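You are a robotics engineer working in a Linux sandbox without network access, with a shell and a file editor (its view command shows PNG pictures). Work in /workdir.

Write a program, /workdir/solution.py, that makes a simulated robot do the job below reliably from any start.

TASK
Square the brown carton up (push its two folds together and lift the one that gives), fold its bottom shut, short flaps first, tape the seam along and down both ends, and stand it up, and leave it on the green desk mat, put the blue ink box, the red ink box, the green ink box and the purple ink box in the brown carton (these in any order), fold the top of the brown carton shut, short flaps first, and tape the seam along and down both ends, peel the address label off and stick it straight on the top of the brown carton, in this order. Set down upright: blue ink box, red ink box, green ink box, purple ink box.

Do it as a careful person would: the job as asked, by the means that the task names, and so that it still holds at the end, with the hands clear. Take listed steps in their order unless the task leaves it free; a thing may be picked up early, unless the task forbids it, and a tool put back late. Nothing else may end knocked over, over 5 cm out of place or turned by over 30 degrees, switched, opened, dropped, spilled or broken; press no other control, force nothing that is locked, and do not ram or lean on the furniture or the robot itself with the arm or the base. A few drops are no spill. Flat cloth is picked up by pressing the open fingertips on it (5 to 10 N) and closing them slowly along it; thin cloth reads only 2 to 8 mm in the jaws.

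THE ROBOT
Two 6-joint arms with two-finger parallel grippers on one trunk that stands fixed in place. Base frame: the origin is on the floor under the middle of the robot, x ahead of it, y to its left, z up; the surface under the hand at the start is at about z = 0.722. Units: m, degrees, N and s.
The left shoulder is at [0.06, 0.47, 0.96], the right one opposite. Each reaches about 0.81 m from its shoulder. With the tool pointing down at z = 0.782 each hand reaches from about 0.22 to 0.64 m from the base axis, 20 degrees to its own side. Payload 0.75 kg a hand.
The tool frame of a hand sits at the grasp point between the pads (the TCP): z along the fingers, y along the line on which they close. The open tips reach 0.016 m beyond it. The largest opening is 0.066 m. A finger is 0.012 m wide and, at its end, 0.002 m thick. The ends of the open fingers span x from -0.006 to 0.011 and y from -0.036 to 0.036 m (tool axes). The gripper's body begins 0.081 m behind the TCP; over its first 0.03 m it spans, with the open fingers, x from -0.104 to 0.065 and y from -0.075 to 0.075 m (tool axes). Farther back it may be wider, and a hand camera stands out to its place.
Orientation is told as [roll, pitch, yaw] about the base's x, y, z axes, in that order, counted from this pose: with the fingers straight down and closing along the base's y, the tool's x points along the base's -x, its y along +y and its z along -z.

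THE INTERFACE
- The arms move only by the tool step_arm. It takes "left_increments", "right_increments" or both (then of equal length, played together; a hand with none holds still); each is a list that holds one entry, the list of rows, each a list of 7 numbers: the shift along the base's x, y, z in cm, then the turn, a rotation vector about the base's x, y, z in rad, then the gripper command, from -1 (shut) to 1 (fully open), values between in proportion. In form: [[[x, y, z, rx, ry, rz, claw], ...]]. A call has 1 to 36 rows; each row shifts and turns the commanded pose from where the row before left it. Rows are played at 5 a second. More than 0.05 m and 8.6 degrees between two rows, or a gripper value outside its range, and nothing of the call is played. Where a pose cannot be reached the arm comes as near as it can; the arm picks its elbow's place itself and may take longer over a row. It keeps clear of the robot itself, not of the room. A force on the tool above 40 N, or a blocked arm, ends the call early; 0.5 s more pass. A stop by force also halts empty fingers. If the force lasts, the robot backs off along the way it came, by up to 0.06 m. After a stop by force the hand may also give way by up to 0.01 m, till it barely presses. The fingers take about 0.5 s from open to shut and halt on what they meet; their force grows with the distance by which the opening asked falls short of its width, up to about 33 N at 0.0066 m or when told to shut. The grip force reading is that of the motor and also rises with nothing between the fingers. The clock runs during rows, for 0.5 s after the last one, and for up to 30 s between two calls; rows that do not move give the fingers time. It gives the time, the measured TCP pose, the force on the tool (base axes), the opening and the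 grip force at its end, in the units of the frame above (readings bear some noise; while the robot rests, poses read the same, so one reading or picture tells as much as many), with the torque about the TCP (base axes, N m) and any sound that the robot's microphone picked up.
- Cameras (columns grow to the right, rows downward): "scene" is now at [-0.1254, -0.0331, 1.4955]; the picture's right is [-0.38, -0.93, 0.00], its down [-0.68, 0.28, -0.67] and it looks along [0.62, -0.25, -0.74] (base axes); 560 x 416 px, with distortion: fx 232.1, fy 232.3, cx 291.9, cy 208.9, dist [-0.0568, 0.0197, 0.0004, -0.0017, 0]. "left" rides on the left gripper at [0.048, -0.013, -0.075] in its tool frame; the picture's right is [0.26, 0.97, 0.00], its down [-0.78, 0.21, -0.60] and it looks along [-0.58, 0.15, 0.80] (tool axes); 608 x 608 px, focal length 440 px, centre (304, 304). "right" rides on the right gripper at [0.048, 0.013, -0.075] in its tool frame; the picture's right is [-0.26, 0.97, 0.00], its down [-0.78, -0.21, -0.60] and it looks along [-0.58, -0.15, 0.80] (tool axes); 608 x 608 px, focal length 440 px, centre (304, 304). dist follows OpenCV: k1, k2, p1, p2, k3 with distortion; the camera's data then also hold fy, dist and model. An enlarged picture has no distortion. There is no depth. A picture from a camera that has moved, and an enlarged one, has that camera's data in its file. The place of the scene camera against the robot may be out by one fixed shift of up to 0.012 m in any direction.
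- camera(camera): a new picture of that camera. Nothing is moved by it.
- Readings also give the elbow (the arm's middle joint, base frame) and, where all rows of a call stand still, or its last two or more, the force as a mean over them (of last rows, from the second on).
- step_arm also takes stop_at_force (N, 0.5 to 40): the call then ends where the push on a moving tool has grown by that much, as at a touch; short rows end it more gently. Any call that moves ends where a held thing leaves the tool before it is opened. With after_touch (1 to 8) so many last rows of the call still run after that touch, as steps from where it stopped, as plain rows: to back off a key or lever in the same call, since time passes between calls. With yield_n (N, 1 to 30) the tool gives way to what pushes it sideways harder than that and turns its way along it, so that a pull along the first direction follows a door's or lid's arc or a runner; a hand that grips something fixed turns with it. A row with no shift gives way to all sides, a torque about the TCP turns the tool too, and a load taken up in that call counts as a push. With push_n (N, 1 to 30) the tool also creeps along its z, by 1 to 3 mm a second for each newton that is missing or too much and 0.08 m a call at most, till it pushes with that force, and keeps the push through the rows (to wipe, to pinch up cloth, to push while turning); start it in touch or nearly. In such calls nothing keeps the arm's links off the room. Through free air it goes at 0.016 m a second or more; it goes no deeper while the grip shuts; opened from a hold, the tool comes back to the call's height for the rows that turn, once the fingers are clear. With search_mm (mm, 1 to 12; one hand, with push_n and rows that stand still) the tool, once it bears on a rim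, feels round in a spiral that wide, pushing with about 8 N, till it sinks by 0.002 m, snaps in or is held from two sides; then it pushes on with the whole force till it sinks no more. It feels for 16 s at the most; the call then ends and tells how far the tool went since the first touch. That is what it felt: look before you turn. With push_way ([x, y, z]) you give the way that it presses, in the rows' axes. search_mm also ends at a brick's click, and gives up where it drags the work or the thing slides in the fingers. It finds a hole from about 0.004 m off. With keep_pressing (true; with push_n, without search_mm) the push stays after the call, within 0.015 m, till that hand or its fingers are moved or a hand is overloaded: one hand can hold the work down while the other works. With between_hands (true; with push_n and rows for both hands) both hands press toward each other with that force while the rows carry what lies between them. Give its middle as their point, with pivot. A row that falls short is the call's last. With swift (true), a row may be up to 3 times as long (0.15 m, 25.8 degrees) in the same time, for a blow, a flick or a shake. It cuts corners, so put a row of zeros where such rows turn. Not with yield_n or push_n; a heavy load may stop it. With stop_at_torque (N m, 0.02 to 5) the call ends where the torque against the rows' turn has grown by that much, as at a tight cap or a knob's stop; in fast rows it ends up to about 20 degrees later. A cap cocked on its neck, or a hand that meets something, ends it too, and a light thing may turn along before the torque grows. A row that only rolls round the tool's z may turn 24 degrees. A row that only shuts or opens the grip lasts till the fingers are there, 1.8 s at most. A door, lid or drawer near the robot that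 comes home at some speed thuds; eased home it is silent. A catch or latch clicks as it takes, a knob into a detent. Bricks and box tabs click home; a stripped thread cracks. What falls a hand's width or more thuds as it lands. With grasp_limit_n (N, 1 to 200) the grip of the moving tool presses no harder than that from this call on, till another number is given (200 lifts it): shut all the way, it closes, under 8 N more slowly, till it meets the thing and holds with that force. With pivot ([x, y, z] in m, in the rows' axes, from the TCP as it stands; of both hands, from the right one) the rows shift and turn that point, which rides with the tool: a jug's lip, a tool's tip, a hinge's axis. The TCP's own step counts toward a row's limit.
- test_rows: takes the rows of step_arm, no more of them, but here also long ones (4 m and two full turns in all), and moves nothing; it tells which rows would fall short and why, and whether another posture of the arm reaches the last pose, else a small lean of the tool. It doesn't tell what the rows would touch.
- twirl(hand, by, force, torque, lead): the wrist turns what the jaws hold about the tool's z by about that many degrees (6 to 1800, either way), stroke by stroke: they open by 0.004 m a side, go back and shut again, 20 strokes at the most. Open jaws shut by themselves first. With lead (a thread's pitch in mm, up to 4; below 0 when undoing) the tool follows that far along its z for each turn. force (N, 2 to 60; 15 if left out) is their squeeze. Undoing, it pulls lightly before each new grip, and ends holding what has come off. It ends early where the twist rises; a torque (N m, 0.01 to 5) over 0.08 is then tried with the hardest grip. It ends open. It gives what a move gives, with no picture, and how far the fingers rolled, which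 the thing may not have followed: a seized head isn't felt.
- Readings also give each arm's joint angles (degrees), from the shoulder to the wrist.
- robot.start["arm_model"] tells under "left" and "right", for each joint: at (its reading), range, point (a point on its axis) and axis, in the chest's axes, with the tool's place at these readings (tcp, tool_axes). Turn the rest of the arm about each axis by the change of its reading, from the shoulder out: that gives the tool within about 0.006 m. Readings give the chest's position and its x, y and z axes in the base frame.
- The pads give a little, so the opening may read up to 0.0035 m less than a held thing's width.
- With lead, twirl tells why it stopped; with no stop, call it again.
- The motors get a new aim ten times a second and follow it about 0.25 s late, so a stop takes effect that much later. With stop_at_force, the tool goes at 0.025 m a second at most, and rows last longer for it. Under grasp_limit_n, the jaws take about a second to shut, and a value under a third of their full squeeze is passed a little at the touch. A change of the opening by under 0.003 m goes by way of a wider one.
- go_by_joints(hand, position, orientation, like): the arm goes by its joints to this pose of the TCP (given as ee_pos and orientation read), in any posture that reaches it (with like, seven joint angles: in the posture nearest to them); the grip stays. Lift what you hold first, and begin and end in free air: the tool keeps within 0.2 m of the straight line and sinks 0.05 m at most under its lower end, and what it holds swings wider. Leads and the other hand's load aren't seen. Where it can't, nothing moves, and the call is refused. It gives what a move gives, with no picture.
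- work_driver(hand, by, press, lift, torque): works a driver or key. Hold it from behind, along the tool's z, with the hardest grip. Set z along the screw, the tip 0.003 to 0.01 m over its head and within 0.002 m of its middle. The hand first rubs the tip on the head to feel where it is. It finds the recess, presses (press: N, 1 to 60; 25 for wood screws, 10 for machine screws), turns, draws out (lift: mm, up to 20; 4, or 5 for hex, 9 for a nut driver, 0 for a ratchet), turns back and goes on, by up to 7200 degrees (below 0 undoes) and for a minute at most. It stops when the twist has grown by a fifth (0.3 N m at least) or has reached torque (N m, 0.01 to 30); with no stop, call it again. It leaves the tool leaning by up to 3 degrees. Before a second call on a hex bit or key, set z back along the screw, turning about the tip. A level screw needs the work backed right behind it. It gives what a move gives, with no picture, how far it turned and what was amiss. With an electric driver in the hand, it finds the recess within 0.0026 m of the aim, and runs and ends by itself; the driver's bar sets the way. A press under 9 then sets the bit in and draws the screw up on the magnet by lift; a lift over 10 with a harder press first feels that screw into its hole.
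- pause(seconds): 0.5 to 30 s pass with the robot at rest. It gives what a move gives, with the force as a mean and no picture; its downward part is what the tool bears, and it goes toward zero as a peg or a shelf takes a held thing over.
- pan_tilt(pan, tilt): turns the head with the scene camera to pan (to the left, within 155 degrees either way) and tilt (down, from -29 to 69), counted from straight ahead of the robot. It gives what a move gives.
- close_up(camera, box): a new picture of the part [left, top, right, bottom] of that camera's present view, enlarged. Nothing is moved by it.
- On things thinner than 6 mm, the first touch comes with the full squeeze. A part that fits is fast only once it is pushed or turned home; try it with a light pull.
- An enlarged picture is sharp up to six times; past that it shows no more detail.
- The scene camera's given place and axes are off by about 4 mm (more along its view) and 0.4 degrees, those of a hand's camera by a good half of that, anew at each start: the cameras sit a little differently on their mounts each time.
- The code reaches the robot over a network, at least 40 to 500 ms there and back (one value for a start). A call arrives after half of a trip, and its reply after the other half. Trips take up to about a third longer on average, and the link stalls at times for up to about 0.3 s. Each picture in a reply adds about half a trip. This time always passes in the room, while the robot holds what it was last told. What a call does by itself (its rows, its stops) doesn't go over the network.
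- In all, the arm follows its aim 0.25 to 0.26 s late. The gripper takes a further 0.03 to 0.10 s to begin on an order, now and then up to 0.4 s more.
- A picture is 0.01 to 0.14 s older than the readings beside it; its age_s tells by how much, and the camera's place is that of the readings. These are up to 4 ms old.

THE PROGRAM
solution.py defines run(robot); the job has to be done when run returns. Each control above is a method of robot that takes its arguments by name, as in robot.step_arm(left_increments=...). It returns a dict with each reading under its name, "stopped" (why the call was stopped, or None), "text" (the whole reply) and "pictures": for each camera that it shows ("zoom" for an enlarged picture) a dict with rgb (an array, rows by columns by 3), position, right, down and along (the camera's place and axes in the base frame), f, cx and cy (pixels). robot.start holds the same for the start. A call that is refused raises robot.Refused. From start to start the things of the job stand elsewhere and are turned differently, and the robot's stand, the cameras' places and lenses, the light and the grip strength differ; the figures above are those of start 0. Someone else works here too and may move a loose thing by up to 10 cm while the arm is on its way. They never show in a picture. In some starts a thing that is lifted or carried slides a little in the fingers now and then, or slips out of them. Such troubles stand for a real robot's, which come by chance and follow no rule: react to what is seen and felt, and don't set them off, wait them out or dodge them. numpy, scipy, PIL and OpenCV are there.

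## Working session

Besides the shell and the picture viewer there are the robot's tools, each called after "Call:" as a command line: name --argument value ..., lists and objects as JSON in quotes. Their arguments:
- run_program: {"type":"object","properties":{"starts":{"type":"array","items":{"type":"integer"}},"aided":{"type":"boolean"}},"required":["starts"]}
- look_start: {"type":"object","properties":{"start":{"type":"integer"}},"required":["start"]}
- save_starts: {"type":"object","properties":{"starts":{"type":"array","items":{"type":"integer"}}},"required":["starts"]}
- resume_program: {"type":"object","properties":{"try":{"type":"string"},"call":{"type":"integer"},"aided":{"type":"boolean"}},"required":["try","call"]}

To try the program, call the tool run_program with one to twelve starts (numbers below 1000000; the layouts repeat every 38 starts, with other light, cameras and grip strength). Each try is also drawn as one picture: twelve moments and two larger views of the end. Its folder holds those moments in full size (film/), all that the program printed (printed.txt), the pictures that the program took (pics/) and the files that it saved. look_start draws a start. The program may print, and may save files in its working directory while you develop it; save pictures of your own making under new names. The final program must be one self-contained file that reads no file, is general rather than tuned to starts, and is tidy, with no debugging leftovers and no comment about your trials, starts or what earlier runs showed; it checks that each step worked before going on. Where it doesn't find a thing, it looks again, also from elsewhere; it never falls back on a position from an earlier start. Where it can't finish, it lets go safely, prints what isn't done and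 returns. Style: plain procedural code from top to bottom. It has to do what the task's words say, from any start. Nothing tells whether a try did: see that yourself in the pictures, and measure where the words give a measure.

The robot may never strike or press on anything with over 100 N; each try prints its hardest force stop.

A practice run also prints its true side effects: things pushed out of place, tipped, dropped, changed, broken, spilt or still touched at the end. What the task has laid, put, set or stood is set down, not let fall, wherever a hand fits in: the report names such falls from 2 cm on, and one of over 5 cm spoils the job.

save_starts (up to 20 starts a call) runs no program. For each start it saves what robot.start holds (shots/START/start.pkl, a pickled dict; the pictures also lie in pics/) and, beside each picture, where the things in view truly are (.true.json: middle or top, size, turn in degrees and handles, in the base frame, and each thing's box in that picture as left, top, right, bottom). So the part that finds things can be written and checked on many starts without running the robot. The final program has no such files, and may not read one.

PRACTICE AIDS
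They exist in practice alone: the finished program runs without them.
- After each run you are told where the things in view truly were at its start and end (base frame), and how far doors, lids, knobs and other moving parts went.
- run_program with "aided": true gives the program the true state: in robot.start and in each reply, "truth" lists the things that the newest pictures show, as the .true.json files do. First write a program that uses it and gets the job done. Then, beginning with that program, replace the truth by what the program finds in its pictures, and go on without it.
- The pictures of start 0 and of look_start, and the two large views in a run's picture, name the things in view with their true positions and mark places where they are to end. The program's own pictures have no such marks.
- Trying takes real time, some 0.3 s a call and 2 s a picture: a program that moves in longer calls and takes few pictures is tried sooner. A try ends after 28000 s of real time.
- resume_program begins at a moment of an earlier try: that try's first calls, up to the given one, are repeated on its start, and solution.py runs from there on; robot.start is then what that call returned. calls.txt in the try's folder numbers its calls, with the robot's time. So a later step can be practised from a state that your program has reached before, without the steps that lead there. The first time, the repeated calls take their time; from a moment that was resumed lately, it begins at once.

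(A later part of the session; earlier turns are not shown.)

Call:
run_program --starts '[139,140,141,142]' --aided true

```text
start 139: the program ran to its end; ended at 1067 s after 549 calls; force stops 0; side effects: none; picture: runs/074_start139/film.png
truly, at the start (base frame, m): brown carton middle [0.495, -0.053, 0.724], turned -84.0 degrees; green desk mat top [0.52, -0.09, 0.722], turned -90.0 degrees; blue ink box middle [0.382, 0.194, 0.751], turned 108.0 degrees; brown carton inside top [0.445, -0.058, 0.795], turned -84.0 degrees; red ink box middle [0.417, 0.272, 0.751], turned -136.0 degrees; green ink box middle [0.506, 0.158, 0.751], turned -175.0 degrees; purple ink box middle [0.525, 0.231, 0.751], turned -56.0 degrees; address label middle [0.632, 0.205, 0.795], turned -69.0 degrees; brown carton left bottom flap middle [0.405, -0.032, 0.73], turned to 0.0 degrees (shut 90.0, open 0.0); brown carton front bottom flap middle [0.404, -0.062, 0.724], turned to 0.0 degrees (shut 90.0, open 0.0); brown carton left wall middle [0.492, -0.023, 0.73], turned to 2.0 degrees (shut 90.0, open 0.0); brown carton back bottom flap middle [0.418, -0.201, 0.733], turned to 0.0 degrees (shut 90.0, open 0.0); brown carton back wall middle [0.509, -0.192, 0.733], turned to 178.0 degrees (shut 90.0, open 0.0); brown carton left top flap middle [0.579, -0.014, 0.73], turned to 0.0 degrees (shut 90.0, open 0.0); brown carton front top flap middle [0.586, -0.043, 0.724], turned to 0.0 degrees (shut 90.0, open 0.0); brown carton back top flap middle [0.6, -0.182, 0.733], turned to 0.0 degrees (shut 90.0, open 0.0)
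truly, at the end (base frame, m): green desk mat top [0.52, -0.09, 0.722], turned -90.0 degrees; blue ink box middle [0.393, 0.243, 0.751], turned 87.0 degrees; brown carton inside top [0.395, 0.002, 0.796], turned -93.0 degrees; red ink box middle [0.422, 0.285, 0.751], turned -133.0 degrees; green ink box middle [0.486, 0.282, 0.751], turned 160.0 degrees; purple ink box middle [0.553, 0.282, 0.751], turned -91.0 degrees; address label middle [0.632, 0.205, 0.795], turned -69.0 degrees; brown carton right wall middle [0.437, -0.171, 0.726], turned to 2.0 degrees (shut 90.0, open 0.0); brown carton back wall middle [0.439, -0.14, 0.733], turned to 178.0 degrees (shut 90.0, open 0.0); brown carton back top flap middle [0.53, -0.144, 0.732], turned to 0.3 degrees (shut 90.0, open 0.0); brown carton back bottom flap middle [0.347, -0.136, 0.732], turned to 0.7 degrees (shut 90.0, open 0.0); red tape gun middle [0.553, -0.403, 0.749], turned 18.0 degrees; brown carton front top flap middle [0.536, -0.005, 0.724], turned to 0.6 degrees (shut 90.0, open 0.0); brown carton front bottom flap middle [0.354, 0.003, 0.724], turned to -0.2 degrees (shut 90.0, open 0.0); brown carton left wall middle [0.446, 0.03, 0.73], turned to 2.0 degrees (shut 90.0, open 0.0); brown carton left top flap middle [0.533, 0.026, 0.73], turned to -0.6 degrees (shut 90.0, open 0.0)
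truly, parts that move: brown carton left bottom flap turns from 90 (shut) to 0 (open) degrees: 0 at the start, 0 to 0.5 on the way, 0.4 at the end; brown carton front bottom flap turns from 90 (shut) to 0 (open) degrees: 0 at the start, -0.2 to 0 on the way, -0.2 at the end; brown carton left wall turns from 90 (shut) to 0 (open) degrees: 2 at the start, 2 to 2 on the way, 2 at the end; brown carton back bottom flap turns from 90 (shut) to 0 (open) degrees: 0 at the start, 0 to 0.7 on the way, 0.7 at the end; brown carton back wall turns from 90 (shut) to 0 (open) degrees: 178 at the start, 178 to 178 on the way, 178 at the end; brown carton left top flap turns from 90 (shut) to 0 (open) degrees: 0 at the start, -1.4 to 0 on the way, -0.6 at the end; brown carton front top flap turns from 90 (shut) to 0 (open) degrees: 0 at the start, 0 to 1.1 on the way, 0.6 at the end; brown carton back top flap turns from 90 (shut) to 0 (open) degrees: 0 at the start, -0.4 to 0.6 on the way, 0.3 at the end
Beginning the step again: something has slipped out of the fingers

start 140: the program ran to its end; ended at 760 s after 326 calls; force stops 0; side effects: wp ink red on the floor; wp ink red was dropped, not set down; picture: runs/074_start140/film.png
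truly, at the start (base frame, m): brown carton middle [0.372, -0.27, 0.724], turned -93.0 degrees; green desk mat top [0.42, -0.24, 0.722], turned -90.0 degrees; blue ink box middle [0.323, 0.066, 0.751], turned -16.0 degrees; brown carton inside top [0.322, -0.268, 0.795], turned -93.0 degrees; red ink box middle [0.283, 0.138, 0.751], turned 118.0 degrees; green ink box middle [0.399, 0.026, 0.751], turned -81.0 degrees; purple ink box middle [0.396, 0.109, 0.751], turned 15.0 degrees; address label middle [0.506, 0.089, 0.795], turned -90.0 degrees; brown carton back top flap middle [0.455, -0.415, 0.733], turned to 0.0 degrees (shut 90.0, open 0.0); brown carton front top flap middle [0.463, -0.276, 0.724], turned to 0.0 degrees (shut 90.0, open 0.0); brown carton left top flap middle [0.461, -0.245, 0.73], turned to 0.0 degrees (shut 90.0, open 0.0); brown carton back wall middle [0.364, -0.41, 0.733], turned to 178.0 degrees (shut 90.0, open 0.0); brown carton left wall middle [0.373, -0.24, 0.73], turned to 2.0 degrees (shut 90.0, open 0.0); brown carton back bottom flap middle [0.273, -0.405, 0.733], turned to 0.0 degrees (shut 90.0, open 0.0); red tape gun middle [0.476, -0.577, 0.749], turned 10.0 degrees; brown carton left bottom flap middle [0.286, -0.235, 0.73], turned to 0.0 degrees (shut 90.0, open 0.0)
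truly, at the end (base frame, m): brown carton middle [0.372, -0.27, 0.724], turned -93.0 degrees; green desk mat top [0.42, -0.24, 0.722], turned -90.0 degrees; blue ink box middle [0.323, 0.066, 0.751], turned -16.0 degrees; brown carton inside top [0.322, -0.268, 0.795], turned -93.0 degrees; red ink box middle [0.434, 0.556, 0.021], turned -112.0 degrees; green ink box middle [0.399, 0.026, 0.751], turned -81.0 degrees; purple ink box middle [0.298, -0.063, 0.753], turned -166.0 degrees; address label middle [0.506, 0.089, 0.795], turned -90.0 degrees
truly, parts that move: brown carton back top flap turns from 90 (shut) to 0 (open) degrees: 0 at the start, 0 to 0 on the way, 0 at the end; brown carton front top flap turns from 90 (shut) to 0 (open) degrees: 0 at the start, 0 to 0 on the way, 0 at the end; brown carton left top flap turns from 90 (shut) to 0 (open) degrees: 0 at the start, 0 to 0 on the way, 0 at the end; brown carton back wall turns from 90 (shut) to 0 (open) degrees: 178 at the start, 178 to 178 on the way, 178 at the end; brown carton left wall turns from 90 (shut) to 0 (open) degrees: 2 at the start, 2 to 2 on the way, 2 at the end; brown carton back bottom flap turns from 90 (shut) to 0 (open) degrees: 0 at the start, 0 to 0 on the way, 0 at the end; brown carton left bottom flap turns from 90 (shut) to 0 (open) degrees: 0 at the start, 0 to 0 on the way, 0 at the end; brown carton front bottom flap turns from 90 (shut) to 0 (open) degrees: 0 at the start, 0 to 0 on the way, 0 at the end
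Beginning the step again: something has slipped out of the fingers

start 141: the program ran to its end; ended at 1099 s after 525 calls; force stops 3, the hardest at 43 N; side effects: none; picture: runs/074_start141/film.png
truly, at the start (base frame, m): brown carton middle [0.451, -0.044, 0.724], turned -108.0 degrees; green desk mat top [0.42, -0.09, 0.722], turned -90.0 degrees; blue ink box middle [0.289, 0.103, 0.753], turned 99.0 degrees; brown carton inside top [0.404, -0.029, 0.795], turned -108.0 degrees; red ink box middle [0.349, 0.248, 0.751], turned -132.0 degrees; green ink box middle [0.447, 0.2, 0.751], turned 59.0 degrees; purple ink box middle [0.428, 0.287, 0.751], turned -159.0 degrees; address label middle [0.584, 0.227, 0.795], turned -107.0 degrees; brown carton back bottom flap middle [0.322, -0.15, 0.733], turned to 0.0 degrees (shut 90.0, open 0.0); brown carton front bottom flap middle [0.364, -0.016, 0.724], turned to 0.0 degrees (shut 90.0, open 0.0); brown carton back wall middle [0.409, -0.177, 0.733], turned to 178.0 degrees (shut 90.0, open 0.0); brown carton left bottom flap middle [0.377, 0.011, 0.73], turned to 0.0 degrees (shut 90.0, open 0.0); brown carton left wall middle [0.461, -0.015, 0.73], turned to 2.0 degrees (shut 90.0, open 0.0); brown carton back top flap middle [0.496, -0.205, 0.733], turned to 0.0 degrees (shut 90.0, open 0.0); brown carton front top flap middle [0.538, -0.072, 0.724], turned to 0.0 degrees (shut 90.0, open 0.0); brown carton left top flap middle [0.544, -0.042, 0.73], turned to 0.0 degrees (shut 90.0, open 0.0)
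truly, at the end (base frame, m): brown carton middle [0.377, -0.051, 0.724], turned -95.0 degrees; blue ink box middle [0.261, 0.285, 0.751], turned -180.0 degrees; red ink box middle [0.344, 0.25, 0.751], turned -125.0 degrees; green ink box middle [0.457, 0.287, 0.751], turned 94.0 degrees; purple ink box middle [0.405, 0.299, 0.751], turned 93.0 degrees; address label middle [0.584, 0.227, 0.795], turned -107.0 degrees; brown carton right wall middle [0.369, -0.154, 0.796], turned to 88.8 degrees (shut 90.0, open 0.0); brown carton back wall middle [0.377, -0.053, 0.867], turned to 91.2 degrees (shut 90.0, open 0.0); brown carton right bottom flap middle [0.282, -0.146, 0.795], turned to -0.0 degrees (shut 90.0, open 0.0); brown carton right top flap middle [0.456, -0.161, 0.795], turned to -0.0 degrees (shut 90.0, open 0.0); brown carton back bottom flap middle [0.286, -0.046, 0.867], turned to 0.5 degrees (shut 90.0, open 0.0); brown carton back top flap middle [0.468, -0.061, 0.867], turned to 0.4 degrees (shut 90.0, open 0.0); brown carton left wall middle [0.386, 0.049, 0.796], turned to 88.8 degrees (shut 90.0, open 0.0); brown carton left top flap middle [0.473, 0.042, 0.796], turned to -0.4 degrees (shut 90.0, open 0.0); brown carton left bottom flap middle [0.299, 0.056, 0.796], turned to 0.4 degrees (shut 90.0, open 0.0); brown carton front bottom flap middle [0.286, -0.043, 0.724], turned to 0.1 degrees (shut 90.0, open 0.0)
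truly, parts that move: brown carton back bottom flap turns from 90 (shut) to 0 (open) degrees: 0 at the start, 0 to 0.5 on the way, 0.5 at the end; brown carton front bottom flap turns from 90 (shut) to 0 (open) degrees: 0 at the start, 0 to 0.1 on the way, 0.1 at the end; brown carton back wall turns from 90 (shut) to 0 (open) degrees: 178 at the start, 45 to 178 on the way, 91.2 at the end; brown carton left bottom flap turns from 90 (shut) to 0 (open) degrees: 0 at the start, 0 to 0.4 on the way, 0.4 at the end; brown carton left wall turns from 90 (shut) to 0 (open) degrees: 2 at the start, 2 to 135 on the way, 88.8 at the end; brown carton back top flap turns from 90 (shut) to 0 (open) degrees: 0 at the start, 0 to 0.6 on the way, 0.4 at the end; brown carton front top flap turns from 90 (shut) to 0 (open) degrees: 0 at the start, 0 to 1.4 on the way, 0.5 at the end; brown carton left top flap turns from 90 (shut) to 0 (open) degrees: 0 at the start, -1.3 to 0.4 on the way, -0.4 at the end
Beginning the step again: the blue ink box has fallen over
Beginning the step again: something has slipped out of the fingers

start 142: the program ran to its end; ended at 421 s after 189 calls; force stops 0; side effects: none; picture: runs/074_start142/film.png
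truly, at the start (base frame, m): brown carton middle [0.449, -0.015, 0.724], turned -97.0 degrees; green desk mat top [0.42, -0.09, 0.722], turned -90.0 degrees; blue ink box middle [0.296, 0.148, 0.751], turned -164.0 degrees; brown carton inside top [0.399, -0.009, 0.795], turned -97.0 degrees; red ink box middle [0.299, 0.253, 0.751], turned -2.0 degrees; green ink box middle [0.468, 0.159, 0.751], turned -91.0 degrees; purple ink box middle [0.402, 0.25, 0.751], turned -151.0 degrees; address label middle [0.531, 0.234, 0.795], turned -86.0 degrees; brown carton left bottom flap middle [0.365, 0.025, 0.73], turned to 0.0 degrees (shut 90.0, open 0.0); brown carton front bottom flap middle [0.358, -0.004, 0.724], turned to 0.0 degrees (shut 90.0, open 0.0); brown carton back bottom flap middle [0.342, -0.143, 0.733], turned to 0.0 degrees (shut 90.0, open 0.0); brown carton left wall middle [0.452, 0.015, 0.73], turned to 2.0 degrees (shut 90.0, open 0.0); brown carton back wall middle [0.433, -0.154, 0.733], turned to 178.0 degrees (shut 90.0, open 0.0); label feeder middle [0.572, 0.237, 0.757], turned -86.0 degrees; brown carton left top flap middle [0.539, 0.005, 0.73], turned to 0.0 degrees (shut 90.0, open 0.0); brown carton front top flap middle [0.539, -0.025, 0.724], turned to 0.0 degrees (shut 90.0, open 0.0)
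truly, at the end (base frame, m): brown carton middle [0.449, -0.015, 0.724], turned -97.0 degrees; green desk mat top [0.42, -0.09, 0.722], turned -90.0 degrees; blue ink box middle [0.379, 0.147, 0.751], turned 45.0 degrees; brown carton inside top [0.399, -0.009, 0.795], turned -97.0 degrees; red ink box middle [0.299, 0.253, 0.751], turned -2.0 degrees; green ink box middle [0.468, 0.159, 0.751], turned -91.0 degrees; purple ink box middle [0.402, 0.253, 0.751], turned -150.0 degrees; address label middle [0.531, 0.234, 0.795], turned -86.0 degrees; label feeder middle [0.572, 0.237, 0.757], turned -86.0 degrees; brown carton left bottom flap middle [0.365, 0.025, 0.73], turned to 0.0 degrees (shut 90.0, open 0.0); brown carton left wall middle [0.452, 0.015, 0.73], turned to 2.0 degrees (shut 90.0, open 0.0); brown carton front bottom flap middle [0.358, -0.004, 0.724], turned to 0.0 degrees (shut 90.0, open 0.0); brown carton left top flap middle [0.539, 0.005, 0.73], turned to 0.0 degrees (shut 90.0, open 0.0); brown carton front top flap middle [0.539, -0.025, 0.724], turned to 0.0 degrees (shut 90.0, open 0.0); brown carton back bottom flap middle [0.342, -0.143, 0.733], turned to 0.0 degrees (shut 90.0, open 0.0); brown carton back wall middle [0.433, -0.154, 0.733], turned to 178.0 degrees (shut 90.0, open 0.0)
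truly, parts that move: brown carton left bottom flap turns from 90 (shut) to 0 (open) degrees: 0 at the start, 0 to 0 on the way, 0 at the end; brown carton front bottom flap turns from 90 (shut) to 0 (open) degrees: 0 at the start, 0 to 0 on the way, 0 at the end; brown carton back bottom flap turns from 90 (shut) to 0 (open) degrees: 0 at the start, 0 to 0 on the way, 0 at the end; brown carton left wall turns from 90 (shut) to 0 (open) degrees: 2 at the start, 2 to 2 on the way, 2 at the end; brown carton back wall turns from 90 (shut) to 0 (open) degrees: 178 at the start, 178 to 178 on the way, 178 at the end; brown carton left top flap turns from 90 (shut) to 0 (open) degrees: 0 at the start, 0 to 0 on the way, 0 at the end; brown carton front top flap turns from 90 (shut) to 0 (open) degrees: 0 at the start, 0 to 0 on the way, 0 at the end; brown carton back top flap turns from 90 (shut) to 0 (open) degrees: 0 at the start, 0 to 0 on the way, 0 at the end
```

```bash
cd /workdir; for d in runs/074*; do echo $d; sed -n '/mark survey/,$p' $d/log.txt | grep -v "^[0-9]* carton\|tape gun" | cut -c1-150 | tail -n 45; done
```

```text
runs/074_start139
373 choose push_flat_carton None 0s
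373 choose push_flat_carton r(583 -145 722,-798 602 0,0.015,25,-70) r1.00 0s
379 ground {'r': 5.2}
382 choose path_to_folds l(41,-90,0) r0.45 r(30,90,0) r1.00 0s
382 choose path_to_ink l(0,0,0.066) r1.00 0s
385 purple ink box 515 225 751 err 1 4 0 y1 tilt0
393 choose set_ink_down l(559 286 751,0,0.085) r1.00 0s
400 purple ink box 563 285 751 err 4 2 0 y0 tilt0
400 choose path_to_folds l(41,-90,0) r0.94 r(30,90,0) r1.00 0s
406 ground {'l': 2.9, 'r': 2.3}
428 choose path_to_folds l(41,-90,0) r0.96 r(30,90,0) r1.00 0s
428 choose push_flat_carton l(397 87 722,-603 -798 0,0.015,0,0) r1.00 0s
428 choose push_flat_carton None 0s
434 ground {'l': 1.3}
437 choose path_to_folds l(41,-90,0) r1.00 r(30,90,0) r1.00 0s
437 choose push_flat_carton None 0s
437 choose push_flat_carton None 0s
437 choose push_flat_carton l(391 82 722,-578 -816 0,0.015,0,0) r1.00 0s
437 choose push_flat_carton r(546 -278 722,578 816 0,0.015,0,0) r1.00 0s
442 ground {'l': 1.5}
445 choose path_to_folds l(41,-90,0) r1.00 r(30,90,0) r1.00 0s
445 choose push_flat_carton None 0s
445 choose push_flat_carton None 0s
445 choose push_flat_carton l(388 79 722,-562 -827 0,0.015,0,0) r1.00 0s
445 choose push_flat_carton r(550 -279 722,562 827 0,0.015,0,0) r1.00 0s
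451 ground {'r': 1.1}
454 choose path_to_folds l(41,-90,0) r0.97 r(30,90,0) r1.00 0s
454 choose path_to_folds l(41,-90,0) r0.97 r(30,90,0) r1.00 0s
460 ground {'l': 2.7, 'r': 1.8}
  !! 478 step_arm stopped in row 4 (right hand): the held thing left the tool; the commanded pose is now the measured one
TROUBLE 478 Stuck('something has slipped out of the fingers') ['square_up:145', 'squeeze_open:104', '<genexpr>:104', 'squeeze:83', 'move_both:110', 'p
490 blue ink box 388 194 751 err 0 0 0 y1 tilt0
491 red ink box 424 272 751 err 1 0 0 y-0 tilt0
492 green ink box 492 282 751 err 0 -1 0 y-0 tilt0
493 purple ink box 559 282 751 err 0 -1 0 y1 tilt0
493 choose path_to_folds l(41,-90,0) r1.00 r(30,90,0) r1.00 0s
493 choose push_flat_carton None 0s
493 choose push_flat_carton r(583 -166 722,-1000 23 0,0.015,22,180) r1.00 0s
499 ground {'r': 4.4}
502 choose path_to_folds l(41,90,0) r0.91 r(30,90,0) r1.00 0s
502 choose path_to_folds l(41,90,0) r0.91 r(30,90,0) r1.00 0s
510 ground {'l': 2.6, 'r': 1.9}
  !! 547 step_arm stopped in row 4 (right hand): the held thing left the tool; the commanded pose is now the measured one
TROUBLE 547 Stuck('something has slipped out of the fingers') ['square_up:146', 'see_carton:80', 'search:25', 'views_of:13', 'park:343', 'travel:312',
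FAIL Stuck('something has slipped out of the fingers') ['persist:74', 'square_up:146', 'see_carton:80', 'search:25', 'views_of:13', 'park:343', 'trave
runs/074_start140
178 purple ink box 299 -63 753 err 1 0 0 y-0 tilt0
== mark a call 179 t 367.5
179 choose path_to_ink l(2,42,0.066) r1.00 0s
184 red ink box 283 137 751 err 0 -1 0 y1 tilt0
190 choose set_ink_down l(288 131 751,67.4,0.085) r1.00 0s
208 blue ink box 323 65 751 err 0 -1 0 y4 tilt0
209 tipped 291 131 741 q 0.93 0.12 True True
209 red ink box 291 131 741 err 1 -1 0 y0 tilt90
210 green ink box 400 25 751 err 0 -1 0 y-1 tilt0
211 purple ink box 299 -63 753 err 1 0 0 y-0 tilt0
211 choose path_to_ink l(0,0,0.066) r1.00 0s
213 tipped 307 173 741 q 0.98 0.47 True False
214 tipped 291 131 741 q 0.86 0.12 True True
214 red ink box 291 131 741 err 2 -1 0 y-1 tilt90
222 choose set_ink_down l(288 131 751,330,0.085) r1.00 0s
231 blue ink box 324 65 751 err 0 -1 0 y1 tilt0
232 tipped 288 134 741 q 0.93 0.12 True True
232 red ink box 288 134 741 err 1 -1 0 y0 tilt90
233 green ink box 400 25 751 err 0 -1 0 y-0 tilt0
234 purple ink box 300 -63 753 err 1 0 0 y-0 tilt0
-- recover
237 blue ink box 324 65 751 err 0 -1 0 y2 tilt0
238 tipped 288 133 741 q 0.93 0.13 True True
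238 red ink box 288 133 741 err 1 -2 0 y0 tilt90
239 green ink box 400 25 751 err 0 -1 0 y-1 tilt0
240 purple ink box 300 -64 753 err 1 -1 0 y-1 tilt0
240 choose path_to_ink l(0,0,0.066) r1.00 0s
242 tipped 324 111 741 q 0.98 0.40 True False
243 tipped 288 133 741 q 0.92 0.13 True True
243 red ink box 288 133 741 err 2 -2 0 y0 tilt90
251 choose set_ink_down l(387 116 751,87.8,0.085) r1.00 0s
261 tipped 391 160 741 q 0.98 0.48 True False
262 tipped 389 160 741 q 0.64 0.40 True True
264 tipped 390 115 741 q 0.87 0.17 True True
264 red ink box 390 115 741 err 1 0 0 y1 tilt90
264 choose path_to_ink l(0,45,0.066) r1.00 0s
267 tipped 389 160 741 q 0.55 0.41 True True
269 tipped 390 115 741 q 0.86 0.15 True True
269 red ink box 390 115 741 err 1 -1 0 y1 tilt90
278 choose set_ink_down l(409 116 751,270,0.085) r1.00 0s
  !! 279 step_arm heard: thud / stopped in row 15 (left hand): the held thing left the tool; the commanded pose is now the measured one
TROUBLE 279 Stuck('something has slipped out of the fingers') ['stand_ink:140', 'set_ink_down:100', 'go_to_start:76', 'travel:312', 'follow:300', 'pla
287 blue ink box 324 65 751 err 0 -1 0 y1 tilt0
TROUBLE 324 Stuck('the red ink box is not to be found') ['look_round:122', 'see_ink:57', 'seek:51', 'search:29']
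FAIL Stuck('the red ink box is not to be found') ['one:19', 'persist:71', 'look_round:122', 'see_ink:57', 'seek:51', 'search:29']
runs/074_start141
363 choose push_flat_carton l(295 87 722,-623 -782 0,0.015,0,0) r1.00 0s
363 choose push_flat_carton r(295 87 722,-623 -782 0,0.015,22,180) r0.79 0s
369 ground {'l': 2.9}
372 choose path_to_folds l(45,-90,0) r0.45 r(30,90,0) r1.00 0s
372 choose push_flat_carton None 0s
372 choose push_flat_carton None 0s
372 choose push_flat_carton l(289 82 722,-598 -802 0,0.015,0,0) r1.00 0s
372 choose push_flat_carton r(509 -54 722,-802 598 0,0.015,25,-70) r1.00 0s
377 ground {'l': 3.3}
380 choose path_to_folds l(45,-90,0) r0.45 r(30,90,0) r1.00 0s
380 choose push_flat_carton None 0s
380 choose push_flat_carton None 0s
380 choose push_flat_carton l(286 78 722,-583 -812 0,0.015,0,0) r1.00 0s
380 choose push_flat_carton r(508 -54 722,-812 583 0,0.015,25,-70) r1.00 0s
386 ground {'r': 5.2}
389 choose path_to_folds l(45,-90,0) r0.45 r(30,90,0) r1.00 0s
389 choose path_to_folds l(45,-90,0) r0.45 r(30,90,0) r1.00 0s
389 choose path_to_ink l(0,0,0.066) r1.00 0s
392 green ink box 446 198 751 err 3 0 0 y1 tilt0
399 choose set_ink_down l(449 282 751,0,0.085) r0.90 0s
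405 green ink box 452 283 751 err 7 1 0 y-2 tilt0
405 choose path_to_folds l(45,-90,0) r1.00 r(30,90,0) r1.00 0s
411 ground {'l': 3.9, 'r': 1.3}
433 choose path_to_folds l(45,-90,0) r1.00 r(25,90,0) r1.00 0s
433 choose path_to_folds l(45,-90,0) r1.00 r(25,90,0) r1.00 0s
439 ground {'l': 4.1, 'r': 1.6}
  !! 462 step_arm stopped in row 6 (left hand): the force on the tool passed its limit at 40 N (the readings are from after the stop); the commanded p
  !! 465 step_arm stopped in row 3 (right hand): the force on the tool passed its limit at 40 N (the readings are from after the stop); the commanded 
  !! 466 step_arm stopped in row 9 (right hand): the force on the tool passed its limit at 43 N (the readings are from after the stop); the commanded 
  !! 471 step_arm stopped in row 12 (right hand): the held thing left the tool; the commanded pose is now the measured one
TROUBLE 471 Stuck('something has slipped out of the fingers') ['square_up:145', 'squeeze_open:124', 'move:114', 'move_both:110', 'play:71']
483 blue ink box 257 282 751 err 1 0 0 y0 tilt0
484 red ink box 341 247 751 err 1 0 0 y-1 tilt0
485 green ink box 453 284 751 err 1 0 0 y1 tilt0
486 purple ink box 402 296 751 err 2 0 0 y2 tilt0
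486 choose path_to_folds l(45,-90,0) r0.45 r(25,90,0) r1.00 0s
486 choose push_flat_carton None 0s
486 choose push_flat_carton None 0s
486 choose push_flat_carton l(476 75 722,519 -855 0,0.015,20,0) r1.00 0s
486 choose push_flat_carton r(499 -254 722,-855 -519 0,0.015,0,180) r1.00 0s
491 ground {'r': 1.1}
494 choose path_to_folds l(45,-90,0) r1.00 r(30,90,0) r1.00 0s
494 choose path_to_folds l(45,-90,0) r1.00 r(30,90,0) r1.00 0s
500 ground {'l': 3.3, 'r': 1.6}
== mark square call 525 t 1098.8
runs/074_start142
93 tipped 277 105 741 q 0.58 0.30 True True
  !! 94 step_arm left hand out of reach, approached as far as the arm can: row 31 (row 31: the arm would meet the robot's body; short by 0.008 m and 7
  !! 96 step_arm left hand out of reach, approached as far as the arm can: row 2 (row 2: the arm would meet the robot's body; short by 0.005 m and 5.0
  !! 96 go_by_joints REFUSED it found no way there; nothing moved
98 tipped 270 146 741 q 0.90 0.05 True True
98 blue ink box 270 146 741 err 3 -2 0 y0 tilt90
99 red ink box 298 253 751 err 2 0 0 y1 tilt0
100 green ink box 468 161 751 err 2 1 0 y3 tilt0
101 purple ink box 401 251 751 err 1 0 0 y0 tilt0
101 choose path_to_ink l(0,0,0.066) r1.00 0s
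105 tipped 275 107 741 q 0.96 0.30 True False
106 tipped 269 148 741 q 0.77 0.07 True True
106 blue ink box 269 148 741 err 2 1 0 y4 tilt90
114 choose set_ink_down l(269 151 751,27.7,0.085) r1.00 0s
128 tipped 269 149 741 q 0.92 0.09 True True
128 blue ink box 269 149 741 err 1 0 0 y-11 tilt90
129 red ink box 298 253 751 err 2 0 0 y1 tilt0
130 green ink box 468 161 751 err 1 1 0 y2 tilt0
131 purple ink box 401 250 751 err 1 0 0 y-0 tilt0
-- recover
134 tipped 270 149 741 q 0.93 0.09 True True
134 blue ink box 270 149 741 err 2 0 0 y-11 tilt90
135 red ink box 298 252 751 err 2 0 0 y1 tilt0
136 green ink box 468 161 751 err 2 1 0 y2 tilt0
137 purple ink box 401 250 751 err 1 0 0 y0 tilt0
137 choose path_to_ink l(0,0,0.066) r1.00 0s
139 tipped 306 170 741 q 0.95 0.32 True False
140 tipped 270 149 741 q 0.60 0.04 True True
142 tipped 269 149 741 q 0.91 0.08 True True
142 blue ink box 269 149 741 err 1 0 0 y-11 tilt90
148 choose set_ink_down l(379 151 751,180,0.085) r1.00 0s
158 tipped 340 150 741 q 0.96 0.29 True False
159 tipped 383 150 741 q 0.88 0.07 True True
159 blue ink box 383 150 741 err 1 0 0 y2 tilt90
159 choose path_to_ink l(0,45,0.066) r1.00 0s
162 tipped 367 165 741 q 0.37 0.05 True True
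164 tipped 383 149 741 q 0.86 0.07 True True
164 blue ink box 383 149 741 err 1 0 0 y2 tilt90
169 choose set_ink_down l(379 151 751,45,0.085) r1.00 0s
177 blue ink box 378 148 751 err 1 1 0 y-0 tilt0
== mark a call 178 t 402.3
178 choose path_to_ink l(3,42,0.066) r1.00 0s
182 purple ink box 401 249 751 err 2 -2 0 y0 tilt0
  !! 187 step_arm stopped in row 4 (left hand): the held thing left the tool; the commanded pose is now the measured one
FAIL Stuck('something has slipped out of the fingers') ['one:19', 'lay:3', 'take_ink:74', 'shift:126', 'move:114', 'move_both:110', 'play:71']
```

```bash
cd /workdir; cat src/60_carton.py | sed -n 1,152p; sed -n '/mark b/,$p' runs/074_start139/log.txt | grep "carton [0-9]\|!!\|TROUB" | cut -c1-130
```

```text
# ---------------------------------------------------------------- squaring and turning the carton

def best_pushes(goal, per_degree):
    """Straight pushes on the flat carton's rim (place, way, length), those first that bring it nearest to goal."""
    def room_at(centre, spin):
        return gap_to_blocks(np.column_stack([centre + rim @ turn(Z, spin).T, np.zeros(len(rim))]), fixed)

    def off_at(centre, spin, room):
        return np.hypot(dist(centre, aim), per_degree * wrap(yaw + spin - yaw_of(goal.R[:, 0]))) + 0.7 * max(0.05 - room, 0)

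    middle, aim = (at_height(c.p + 0.07 * c.R[:, 0], 0.74) for c in (W.carton, goal))
    yaw = yaw_of(W.carton.R[:, 0])
    rim, along = (points @ turn(Z, yaw).T for points in outline(rectangle([0.345, 0.25]), 0.03))
    fixed, pushes = obstacles("desk", *CARTON), []
    room_now = room_at(middle, 0)
    for point, way, slant in [(*place, slant) for place in zip(rim, along) for slant in (-30, -15, 0, 15, 30)]:
        way, centre, spin = turn(Z, 90 + slant) @ way, middle, 0.0
        for length in np.arange(0.015, 0.1, 0.015):
            lever = turn(Z, spin) @ point
            turned = 0.015 * np.cross(lever, way)[2] / (0.13 ** 2 + lever @ lever)
            centre, spin = centre + 0.015 * way - turned * np.cross(Z, lever), spin + np.degrees(turned)
            room = room_at(centre, spin)
            if abs(slant - spin) > 35 or room < min(0.02, room_now):
                break
            pushes.append((off_at(centre, spin, room), at_height(middle + point, MAT_Z), way, length))
    return [push[1:] for push in sorted(pushes, key=lambda push: push[0]) if push[0] < off_at(middle, 0, room_now) - 0.006]


def push_flat_carton(goal, per_degree, snags):
    """Slide the flat carton toward that place with a fingertip, but not from where it has snagged; False if no hand can."""
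    def path_of(hand, point, way, length, lean, swing):
        R = leaning(yaw_of(way) + swing, lean)
        point = point + 0.014 * min(R[:, 2] @ way, 0) * way  # A finger that trails meets the rim above its tip.
        start = point - 0.018 * way
        return [pose(start + 0.07 * Z, R, 0.0), pose(start - 0.004 * Z), pose(point + (length - 0.005) * way)]

    stances = ((0, 0), (0, 180), (20, 0), (25, 70), (25, -70), (38, 90), (38, -90), (12, 180), (22, 180))
    pushes = [push for push in best_pushes(goal, per_degree) if all(dist(push[0], snag) > 0.04 for snag in snags)
              and push[0][0] > W.desk_front + 0.03 and min(dist(push[0][:2], p[:2]) for p in SHOULDER.values()) < 0.62]
    choices = [(*push, *stance) for push in pushes[:150] for stance in stances]
    options = [choose(path_of, {hand: choices}, ["desk", *CARTON], move_inks=False) for hand in HANDS]
    if not any(options):
        return False
    ways = max(filter(None, options), key=lambda ways: max(way.score for way in ways.values()))
    (hand, way), = ways.items()
    start, end = (at_height(aim.p, MAT_Z + 0.003) for aim in path_of(hand, *way.choice)[1:])
    before = W.carton
    go_to_start(ways)
    see_carton()
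    if dist(W.carton.p, before.p) < 0.008 and move(hand, pose(start + 0.009 * Z)):
        high = feel_ground(hand)[hand]
        if not move(hand, pose(start + (high + MAT_Z - ground_at(start, -0.006)) * Z), pose(end + high * Z), speed=0.05):
            snags.append(way.choice[0])
        shift(hand, 0.07 * Z - 0.015 * way.choice[1])
        see_carton()
    return True


def right_fold(skew):
    along = W.carton.R[:, 0]
    return at_height(W.carton.p, MAT_Z + 0.002) + 0.102 * along + 0.14 * (cos(skew) * along + sin(skew) * Z)


def path_to_folds(hand, lean, roll, swing):
    """The right jaws stand a little open: the lower fingertip pushes the fold, the upper one holds it down later."""
    out = W.carton.R[:, 0] * (1 if hand == "right" else -1)
    R, gap = leaning(yaw_of(-out) + swing, lean, roll), 0.013 / sin(lean) * (hand == "right")
    tips = [right_fold(skew) for skew in range(2, 136, 19)] if gap else [at_height(W.carton.p, MAT_Z) + 0.102 * out]
    beside = at_height(tips[0], MAT_Z) + (0.018 if gap else 0.015) * out
    level = beside + 0.012 * out * (ground_at(beside, 0.006) != ground_at(beside, -0.006))
    return [pose(tip - to_lower_tip(R, gap), R, gap) for tip in (beside + 0.07 * Z, level + 0.01 * Z, *tips)]


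SQUEEZES = {"left": [(lean, roll, swing) for lean, swing in ((45, 0), (41, 0), (49, 0), (49, 12)) for roll in (-90, 90)],
            "right": [(lean, roll, swing) for swing in (0, -15, -28) for lean in (30, 25, 36) for roll in (90, -90)]}


def squeeze_open(higher):
    """Push the flat carton's two folds together, lift the right one and bend the walls past square."""
    def squeeze(skew, push):
        way = unit(right_fold(skew) - stop)
        left.push, right.push = push * (way @ along) * along - 2 * Z, -1.15 * push * way
        went = move_both({"left": [pose(stop)], "right": [pose(right_fold(skew) + to_tool + trim * Z)]}, 0.04, rest=2 * (skew < 10))
        debug("arc", False)
        return went

    paths = get_ready("square the carton", path_to_folds, SQUEEZES, see_carton, ["desk"], CARTON)
    left, right, along = W.arm["left"], W.arm["right"], W.carton.R[:, 0]
    move_both({hand: paths[hand][:2] for hand in HANDS})
    high, trim = feel_ground(*HANDS), higher - 0.001
    stop, to_tool = paths["left"][2].p + high["left"] * Z, high["right"] * Z - to_lower_tip(right.R, right.gap)
    if ground_at(paths["left"][1].p) < MAT_Z:  # The fingertip would catch on the mat's edge.
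        move("left", pose(at_height(left.p, stop[2] + 0.007)), pose(stop - 0.008 * along + 0.007 * Z), speed=0.03)
    for _ in range(4):  # The fold only gives if it is pushed just between its two layers.
        relax(*HANDS)
        move_both({"left": [pose(stop - 0.008 * along)],
                   "right": [pose(right_fold(2) + to_tool + trim * Z + 0.01 * along)]}, 0.03, rest=1)
        squeeze(2, 1)
        squeeze(2, 8)
        error = (where("right")[0] - to_tool - right_fold(2))[2] - higher
        if abs(error) < 0.0008:
            break
        trim -= 0.8 * error
    gave = all(squeeze(*step) for step in ((2, 13), (5, 17), (12, 18), (20, 18), (28, 16), (38, 12)))
    if not gave or dist(where("left")[0], where("right")[0] - to_tool) > 0.333:
        squeeze(20, 6)
        squeeze(3, 6)
        relax(*HANDS)
        move_both({hand: paths[hand][1::-1] for hand in HANDS}, 0.05)
        return
    for step in ((55, 7), (75, 5), (90, 4)):
        squeeze(*step)
    to_tool = at_height(to_tool, high["right"] - 0.005)
    for skew in (90, 100, 110, 120, 130, 120, 105, 95):
        right.push = -6 * sin(skew) ** 3 * Z - 2 * sin(skew) ** 4 * along
        move("right", pose(right_fold(skew) + to_tool), speed=0.05)
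        debug("over", False)
        if skew == 90:
            relax("left")
            move("left", pose(stop - 0.03 * along + 0.03 * Z), pose(stop - 0.12 * along + 0.16 * Z))
        if skew == 130:
            wait(8)
    relax("right")
    move("right", pose(right_fold(85) + to_tool + 0.005 * Z), pose(right_fold(65) + to_tool + 0.04 * Z), speed=0.03)


def lies_handy():
    """Whether both hands have room at the flat carton's folds, the right one where its arm is stiff enough."""
    ways = choose(path_to_folds, SQUEEZES, ["desk"], CARTON)
    return ways and min(way.room for way in ways.values()) > 0.46 and dist(right_fold(2)[:2], SHOULDER["right"][:2]) < 0.42


def square_up():
    lying, snags = turn(Z, -92) @ turn(X, -90), []
    goal = resting(W.carton, [max(min(0.4, W.mat[0] - 0.04), W.desk_front + 0.11, 0.35), max(-0.172, W.mat[1] + 0.06)], lying)
    for higher in (0, -0.0013, 0.0013, 0, -0.0026, 0.0026):
        make_room(footprint(W.carton), 0.025)
        make_room(np.array([[*W.spot, 0.17]]), 0.0)
        for _ in range(10):
            if lies_handy() or dist(W.carton.p, goal.p) < 0.01 and angle_between(W.carton.R, goal.R) < 3:
                break
            make_room(footprint(goal, resting(goal, (goal.p + W.carton.p) / 2, W.carton.R)), 0.05)
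            if not any(push_flat_carton(goal, per_degree, snags) for per_degree in (0.0028, 0.008, 0.001)):
                break
        squeeze_open(higher)
        see_carton(others=[Record(**{**vars(W.carton), "skew": 80.0})])
        if W.carton.skew > 30:
            return
    raise Stuck("the carton does not open")


def seam_of(carton):
274 carton 504 -52 -84 no truth q 97 2 0 x1
298 carton 504 -51 -84 err 2 1 0 y0.0 t0 skew 2/2 flaps 0 0 0 0 / 0 0 - 0 (0 - - 0) q 97 2 1 x1
304 carton 495 -15 -87 err 2 0 0 y0.2 t0 skew 2/2 flaps 0 0 0 0 / 0 0 - 0 (0 - - 0) q 97 1 1 x1
306 carton 495 -15 -87 err 3 0 0 y0.1 t0 skew 2/2 flaps 0 0 0 0 / 0 0 - 0 (0 - - 0) q 97 2 1 x1
312 carton 529 3 -109 err 3 1 0 y-0.1 t0 skew 2/2 flaps 0 0 0 0 / 0 0 - 0 (0 - - 0) q 97 2 1 x1
315 carton 529 4 -109 err 2 2 0 y0.1 t0 skew 2/2 flaps 0 0 0 0 / - 0 0 - (- 0 0 0) q 97 1 1 x1
321 carton 525 -13 -106 err 2 1 0 y0.0 t0 skew 2/2 flaps 0 0 0 0 / - 0 0 - (- 0 0 0) q 95 1 1 x1
323 carton 525 -13 -106 err 2 1 0 y0.0 t0 skew 2/2 flaps 0 0 0 0 / - 0 0 - (- 0 0 0) q 96 1 1 x1
329 carton 521 -16 -103 err 2 1 0 y0.2 t0 skew 2/2 flaps 0 0 0 0 / - 0 0 - (- 0 0 0) q 95 1 1 x1
331 carton 522 -16 -103 err 3 1 0 y-0.0 t0 skew 2/2 flaps 0 0 0 0 / - 0 0 - (- 0 0 0) q 94 1 1 x1
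337 carton 515 -37 -96 err 2 0 0 y0.2 t0 skew 2/2 flaps 0 0 0 0 / - 0 0 - (- 0 0 0) q 91 1 1 x1
340 carton 516 -37 -96 err 3 1 0 y-0.0 t0 skew 2/2 flaps 0 0 0 0 / 0 0 0 0 (0 - - -) q 97 1 1 x1
346 carton 509 -8 -105 err 3 1 0 y0.0 t0 skew 2/2 flaps 0 0 0 0 / 0 0 0 0 (0 - - -) q 97 2 1 x1
349 carton 509 -8 -105 err 3 1 0 y0.2 t0 skew 2/2 flaps 0 0 0 0 / - 0 0 - (- 0 0 0) q 96 1 1 x1
355 carton 496 -22 -98 err 3 1 0 y0.1 t0 skew 2/2 flaps 0 0 0 0 / - 0 0 - (- 0 0 0) q 95 1 1 x1
358 carton 497 -24 -98 err 3 0 0 y-0.1 t0 skew 2/2 flaps 0 0 0 0 / 0 0 0 0 (- - - -) q 97 2 1 x1
364 carton 478 -8 -100 err 3 0 0 y-0.1 t0 skew 2/2 flaps 0 0 0 0 / 0 0 0 0 (- - - -) q 97 2 1 x1
367 carton 478 -8 -100 err 2 1 0 y0.1 t0 skew 2/2 flaps 0 0 0 0 / - 0 0 - (- 0 0 0) q 96 1 1 x1
373 carton 471 -29 -97 err 2 1 0 y-0.2 t0 skew 2/2 flaps 0 0 0 0 / - 0 0 - (- 0 0 0) q 95 1 1 x1
376 carton 471 -29 -97 err 2 0 0 y0.1 t0 skew 2/2 flaps 0 0 0 0 / 0 0 0 0 (- - - -) q 97 2 1 x1
382 carton 459 -22 -96 err 2 0 0 y-0.0 t0 skew 2/2 flaps 0 0 0 0 / 0 0 0 1 (- - - -) q 97 1 1 x1
403 carton 458 -23 -96 err 2 -1 0 y-0.0 t0 skew 2/2 flaps 0 0 0 0 / 0 - 0 1 (0 - 0 -) q 97 1 1 x1
428 carton 462 -25 -97 err 2 0 0 y-0.3 t0 skew 2/2 flaps 0 0 0 0 / 0 - 0 0 (0 - 0 -) q 97 1 1 x2
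431 carton 460 -23 -96 err 0 2 0 y0.5 t0 skew 2/2 flaps 0 0 0 0 / - 0 0 - (0 0 0 0) q 93 1 1 x1
437 carton 460 -27 -95 err 1 1 0 y0.2 t0 skew 2/2 flaps 0 0 0 0 / - 0 0 - (0 0 0 0) q 92 1 1 x1
439 carton 459 -27 -95 err 1 0 0 y0.2 t0 skew 2/2 flaps 0 0 0 0 / - 0 0 - (0 0 0 0) q 92 1 1 x1
445 carton 458 -29 -94 err 0 2 0 y0.2 t0 skew 2/2 flaps 0 0 0 0 / - 0 0 - (0 0 0 0) q 91 1 1 x1
448 carton 460 -31 -94 err 2 0 0 y0.0 t0 skew 2/2 flaps 0 0 0 0 / 0 0 - 0 (0 - - 0) q 97 1 1 x1
454 carton 457 -28 -93 err 2 1 0 y0.1 t0 skew 2/2 flaps 0 0 0 0 / 0 0 - 0 (0 - - 0) q 97 2 1 x1
457 carton 457 -29 -93 err 2 0 0 y-0.4 t0 skew 2/2 flaps 0 0 0 0 / 0 - 0 0 (0 - 0 -) q 97 1 1 x1
  !! 478 step_arm stopped in row 4 (right hand): the held thing left the tool; the commanded pose is now the measured one
TROUBLE 478 Stuck('something has slipped out of the fingers') ['square_up:145', 'squeeze_open:104', '<genexpr>:104', 'squeeze:83',
488 carton 461 -30 -91 no truth q 97 1 1 x1
496 carton 461 -30 -91 err 2 0 0 y-0.2 t0 skew 2/2 flaps 0 0 0 0 / 1 0 0 0 (- - - -) q 97 1 1 x1
502 carton 451 -26 -94 err 2 0 0 y-0.2 t0 skew 2/2 flaps 0 0 0 0 / 1 0 0 0 (- - - -) q 98 1 1 x1
507 carton 451 -26 -94 err 2 0 0 y-0.2 t0 skew 2/2 flaps 0 0 0 0 / 1 - 0 0 (0 - 0 -) q 98 1 1 x1
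  !! 547 step_arm stopped in row 4 (right hand): the held thing left the tool; the commanded pose is now the measured one
TROUBLE 547 Stuck('something has slipped out of the fingers') ['square_up:146', 'see_carton:80', 'search:25', 'views_of:13', 'park
```

```bash
cd /workdir && grep -n "!!\|TROUB\|mark" runs/074_start139/log.txt runs/074_start141/log.txt runs/074_start140/log.txt | cut -c10-200; grep -B14 -A3 "fallen over" runs/074_start141/log.txt | cut -c1-150;  sed -n '/mark b/,$p' runs/074_start141/log.txt | grep "carton [0-9]" | tail -n 12 | cut -c1-130
```

```text
start139/log.txt:1:== mark cal call 60 t 111.1
start139/log.txt:10:== mark survey call 74 t 122.8
start139/log.txt:55:== mark a call 168 t 327.0
start139/log.txt:99:== mark b call 272 t 536.2
start139/log.txt:207:  !! 478 step_arm stopped in row 4 (right hand): the held thing left the tool; the commanded pose is now the measured one
start139/log.txt:208:TROUBLE 478 Stuck('something has slipped out of the fingers') ['square_up:145', 'squeeze_open:104', '<genexpr>:104', 'squeeze:83', 'move_both:110', 'play:71']
start139/log.txt:225:  !! 547 step_arm stopped in row 4 (right hand): the held thing left the tool; the commanded pose is now the measured one
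start139/log.txt:226:TROUBLE 547 Stuck('something has slipped out of the fingers') ['square_up:146', 'see_carton:80', 'search:25', 'views_of:13', 'park:343', 'travel:312', 'follow:300', 'play
start141/log.txt:1:== mark cal call 59 t 117.7
start141/log.txt:10:== mark survey call 73 t 130.6
start141/log.txt:51:== mark a call 163 t 333.3
start141/log.txt:94:TROUBLE 263 Stuck('the blue ink box has fallen over') ['stand_ink:135', 'take_ink:66', 'get_ready:90', 'see_ink:64']
start141/log.txt:107:== mark b call 288 t 635.0
start141/log.txt:182:  !! 462 step_arm stopped in row 6 (left hand): the force on the tool passed its limit at 40 N (the readings are from after the stop); the commanded pose is now the measu
start141/log.txt:183:  !! 465 step_arm stopped in row 3 (right hand): the force on the tool passed its limit at 40 N (the readings are from after the stop); the commanded pose is now the meas
start141/log.txt:184:  !! 466 step_arm stopped in row 9 (right hand): the force on the tool passed its limit at 43 N (the readings are from after the stop); the commanded pose is now the meas
start141/log.txt:185:  !! 471 step_arm stopped in row 12 (right hand): the held thing left the tool; the commanded pose is now the measured one
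start141/log.txt:186:TROUBLE 471 Stuck('something has slipped out of the fingers') ['square_up:145', 'squeeze_open:124', 'move:114', 'move_both:110', 'play:71']
start141/log.txt:206:== mark square call 525 t 1098.8
start140/log.txt:1:== mark cal call 58 t 118.1
start140/log.txt:10:== mark survey call 72 t 132.8
start140/log.txt:53:== mark a call 179 t 367.5
start140/log.txt:98:  !! 279 step_arm heard: thud / stopped in row 15 (left hand): the held thing left the tool; the commanded pose is now the measured one
start140/log.txt:99:TROUBLE 279 Stuck('something has slipped out of the fingers') ['stand_ink:140', 'set_ink_down:100', 'go_to_start:76', 'travel:312', 'follow:300', 'play:71']
start140/log.txt:103:TROUBLE 324 Stuck('the red ink box is not to be found') ['look_round:122', 'see_ink:57', 'seek:51', 'search:29']
221 green ink box 443 197 751 err 1 0 0 y-2 tilt0
222 purple ink box 406 127 751 err 2 0 -1 y0 tilt2
222 choose path_to_ink l(0,0,0.066) r1.00 0s
225 tipped 264 50 743 q 0.97 0.43 True False
226 tipped 285 85 743 q 0.79 0.08 True True
226 blue ink box 285 85 743 err 1 0 0 y2 tilt90
231 choose set_ink_down l(284 57 753,73.5,0.085) r1.00 0s
237 tipped 283 56 743 q 0.93 0.11 True True
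237 blue ink box 283 56 743 err 0 0 0 y0 tilt90
237 choose path_to_ink l(0,45,0.066) r1.00 0s
239 tipped 282 54 743 q 0.96 0.13 True False
239 blue ink box 293 112 751 err 10 56 8 y-6 tilt90
239 choose path_to_ink l(2,45,0.066) r0.98 0s
263 tipped 286 57 741 q 0.95 0.11 True True
TROUBLE 263 Stuck('the blue ink box has fallen over') ['stand_ink:135', 'take_ink:66', 'get_ready:90', 'see_ink:64']
265 carton 450 -46 -108 no truth q 98 1 1 x1
266 red tape gun 412 -421 749 
267 tipped 284 56 743 q 0.95 0.11 True True
374 carton 385 -33 -97 err 1 0 0 y-0.0 t0 skew 2/2 flaps 0 0 0 0 / - 0 0 0 (- 0 0 0) q 92 1 1 x1
380 carton 384 -35 -96 err 2 1 0 y-0.0 t0 skew 2/2 flaps 0 0 0 0 / - 0 0 0 (- 0 0 0) q 91 1 1 x1
383 carton 385 -35 -96 err 2 0 0 y-0.3 t0 skew 2/2 flaps 0 0 0 0 / - 0 0 0 (- 0 0 -) q 98 1 1 x1
389 carton 378 -34 -94 err 2 0 0 y-0.3 t0 skew 2/2 flaps 0 0 0 0 / - 0 0 0 (- 0 0 -) q 98 1 1 x1
408 carton 378 -34 -94 err 2 0 0 y-0.1 t0 skew 2/2 flaps 0 0 0 0 / - 0 0 0 (- - 0 0) q 98 1 1 x1
433 carton 381 -35 -94 err 2 1 0 y0.0 t0 skew 2/2 flaps 0 0 0 0 / - - 0 0 (- 0 0 0) q 98 1 1 x2
436 carton 380 -36 -94 err 2 0 0 y0.1 t0 skew 2/2 flaps 0 0 0 0 / - 0 0 0 (- - 0 0) q 98 1 1 x1
481 carton 369 -30 -89 no truth q 98 1 0 x1
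488 carton 369 -29 -89 err 2 0 0 y-0.3 t0 skew 2/2 flaps 0 0 0 0 / - 0 0 0 (- - - 0) q 98 1 0 x1
494 carton 377 -26 -95 err 2 0 0 y-0.3 t0 skew 2/2 flaps 0 0 0 0 / - 0 0 0 (- - - 0) q 98 1 1 x1
497 carton 377 -26 -95 err 2 0 0 y-0.2 t0 skew 2/2 flaps 0 0 0 0 / - 0 0 0 (- - 0 0) q 98 1 1 x1
524 carton 376 -51 -94 err 2 2 0 y0.8 t1 skew 88/89 flaps 0 0 0 0 / 0 - 0 0 (0 - - 0) q 96 2 0 x2
```

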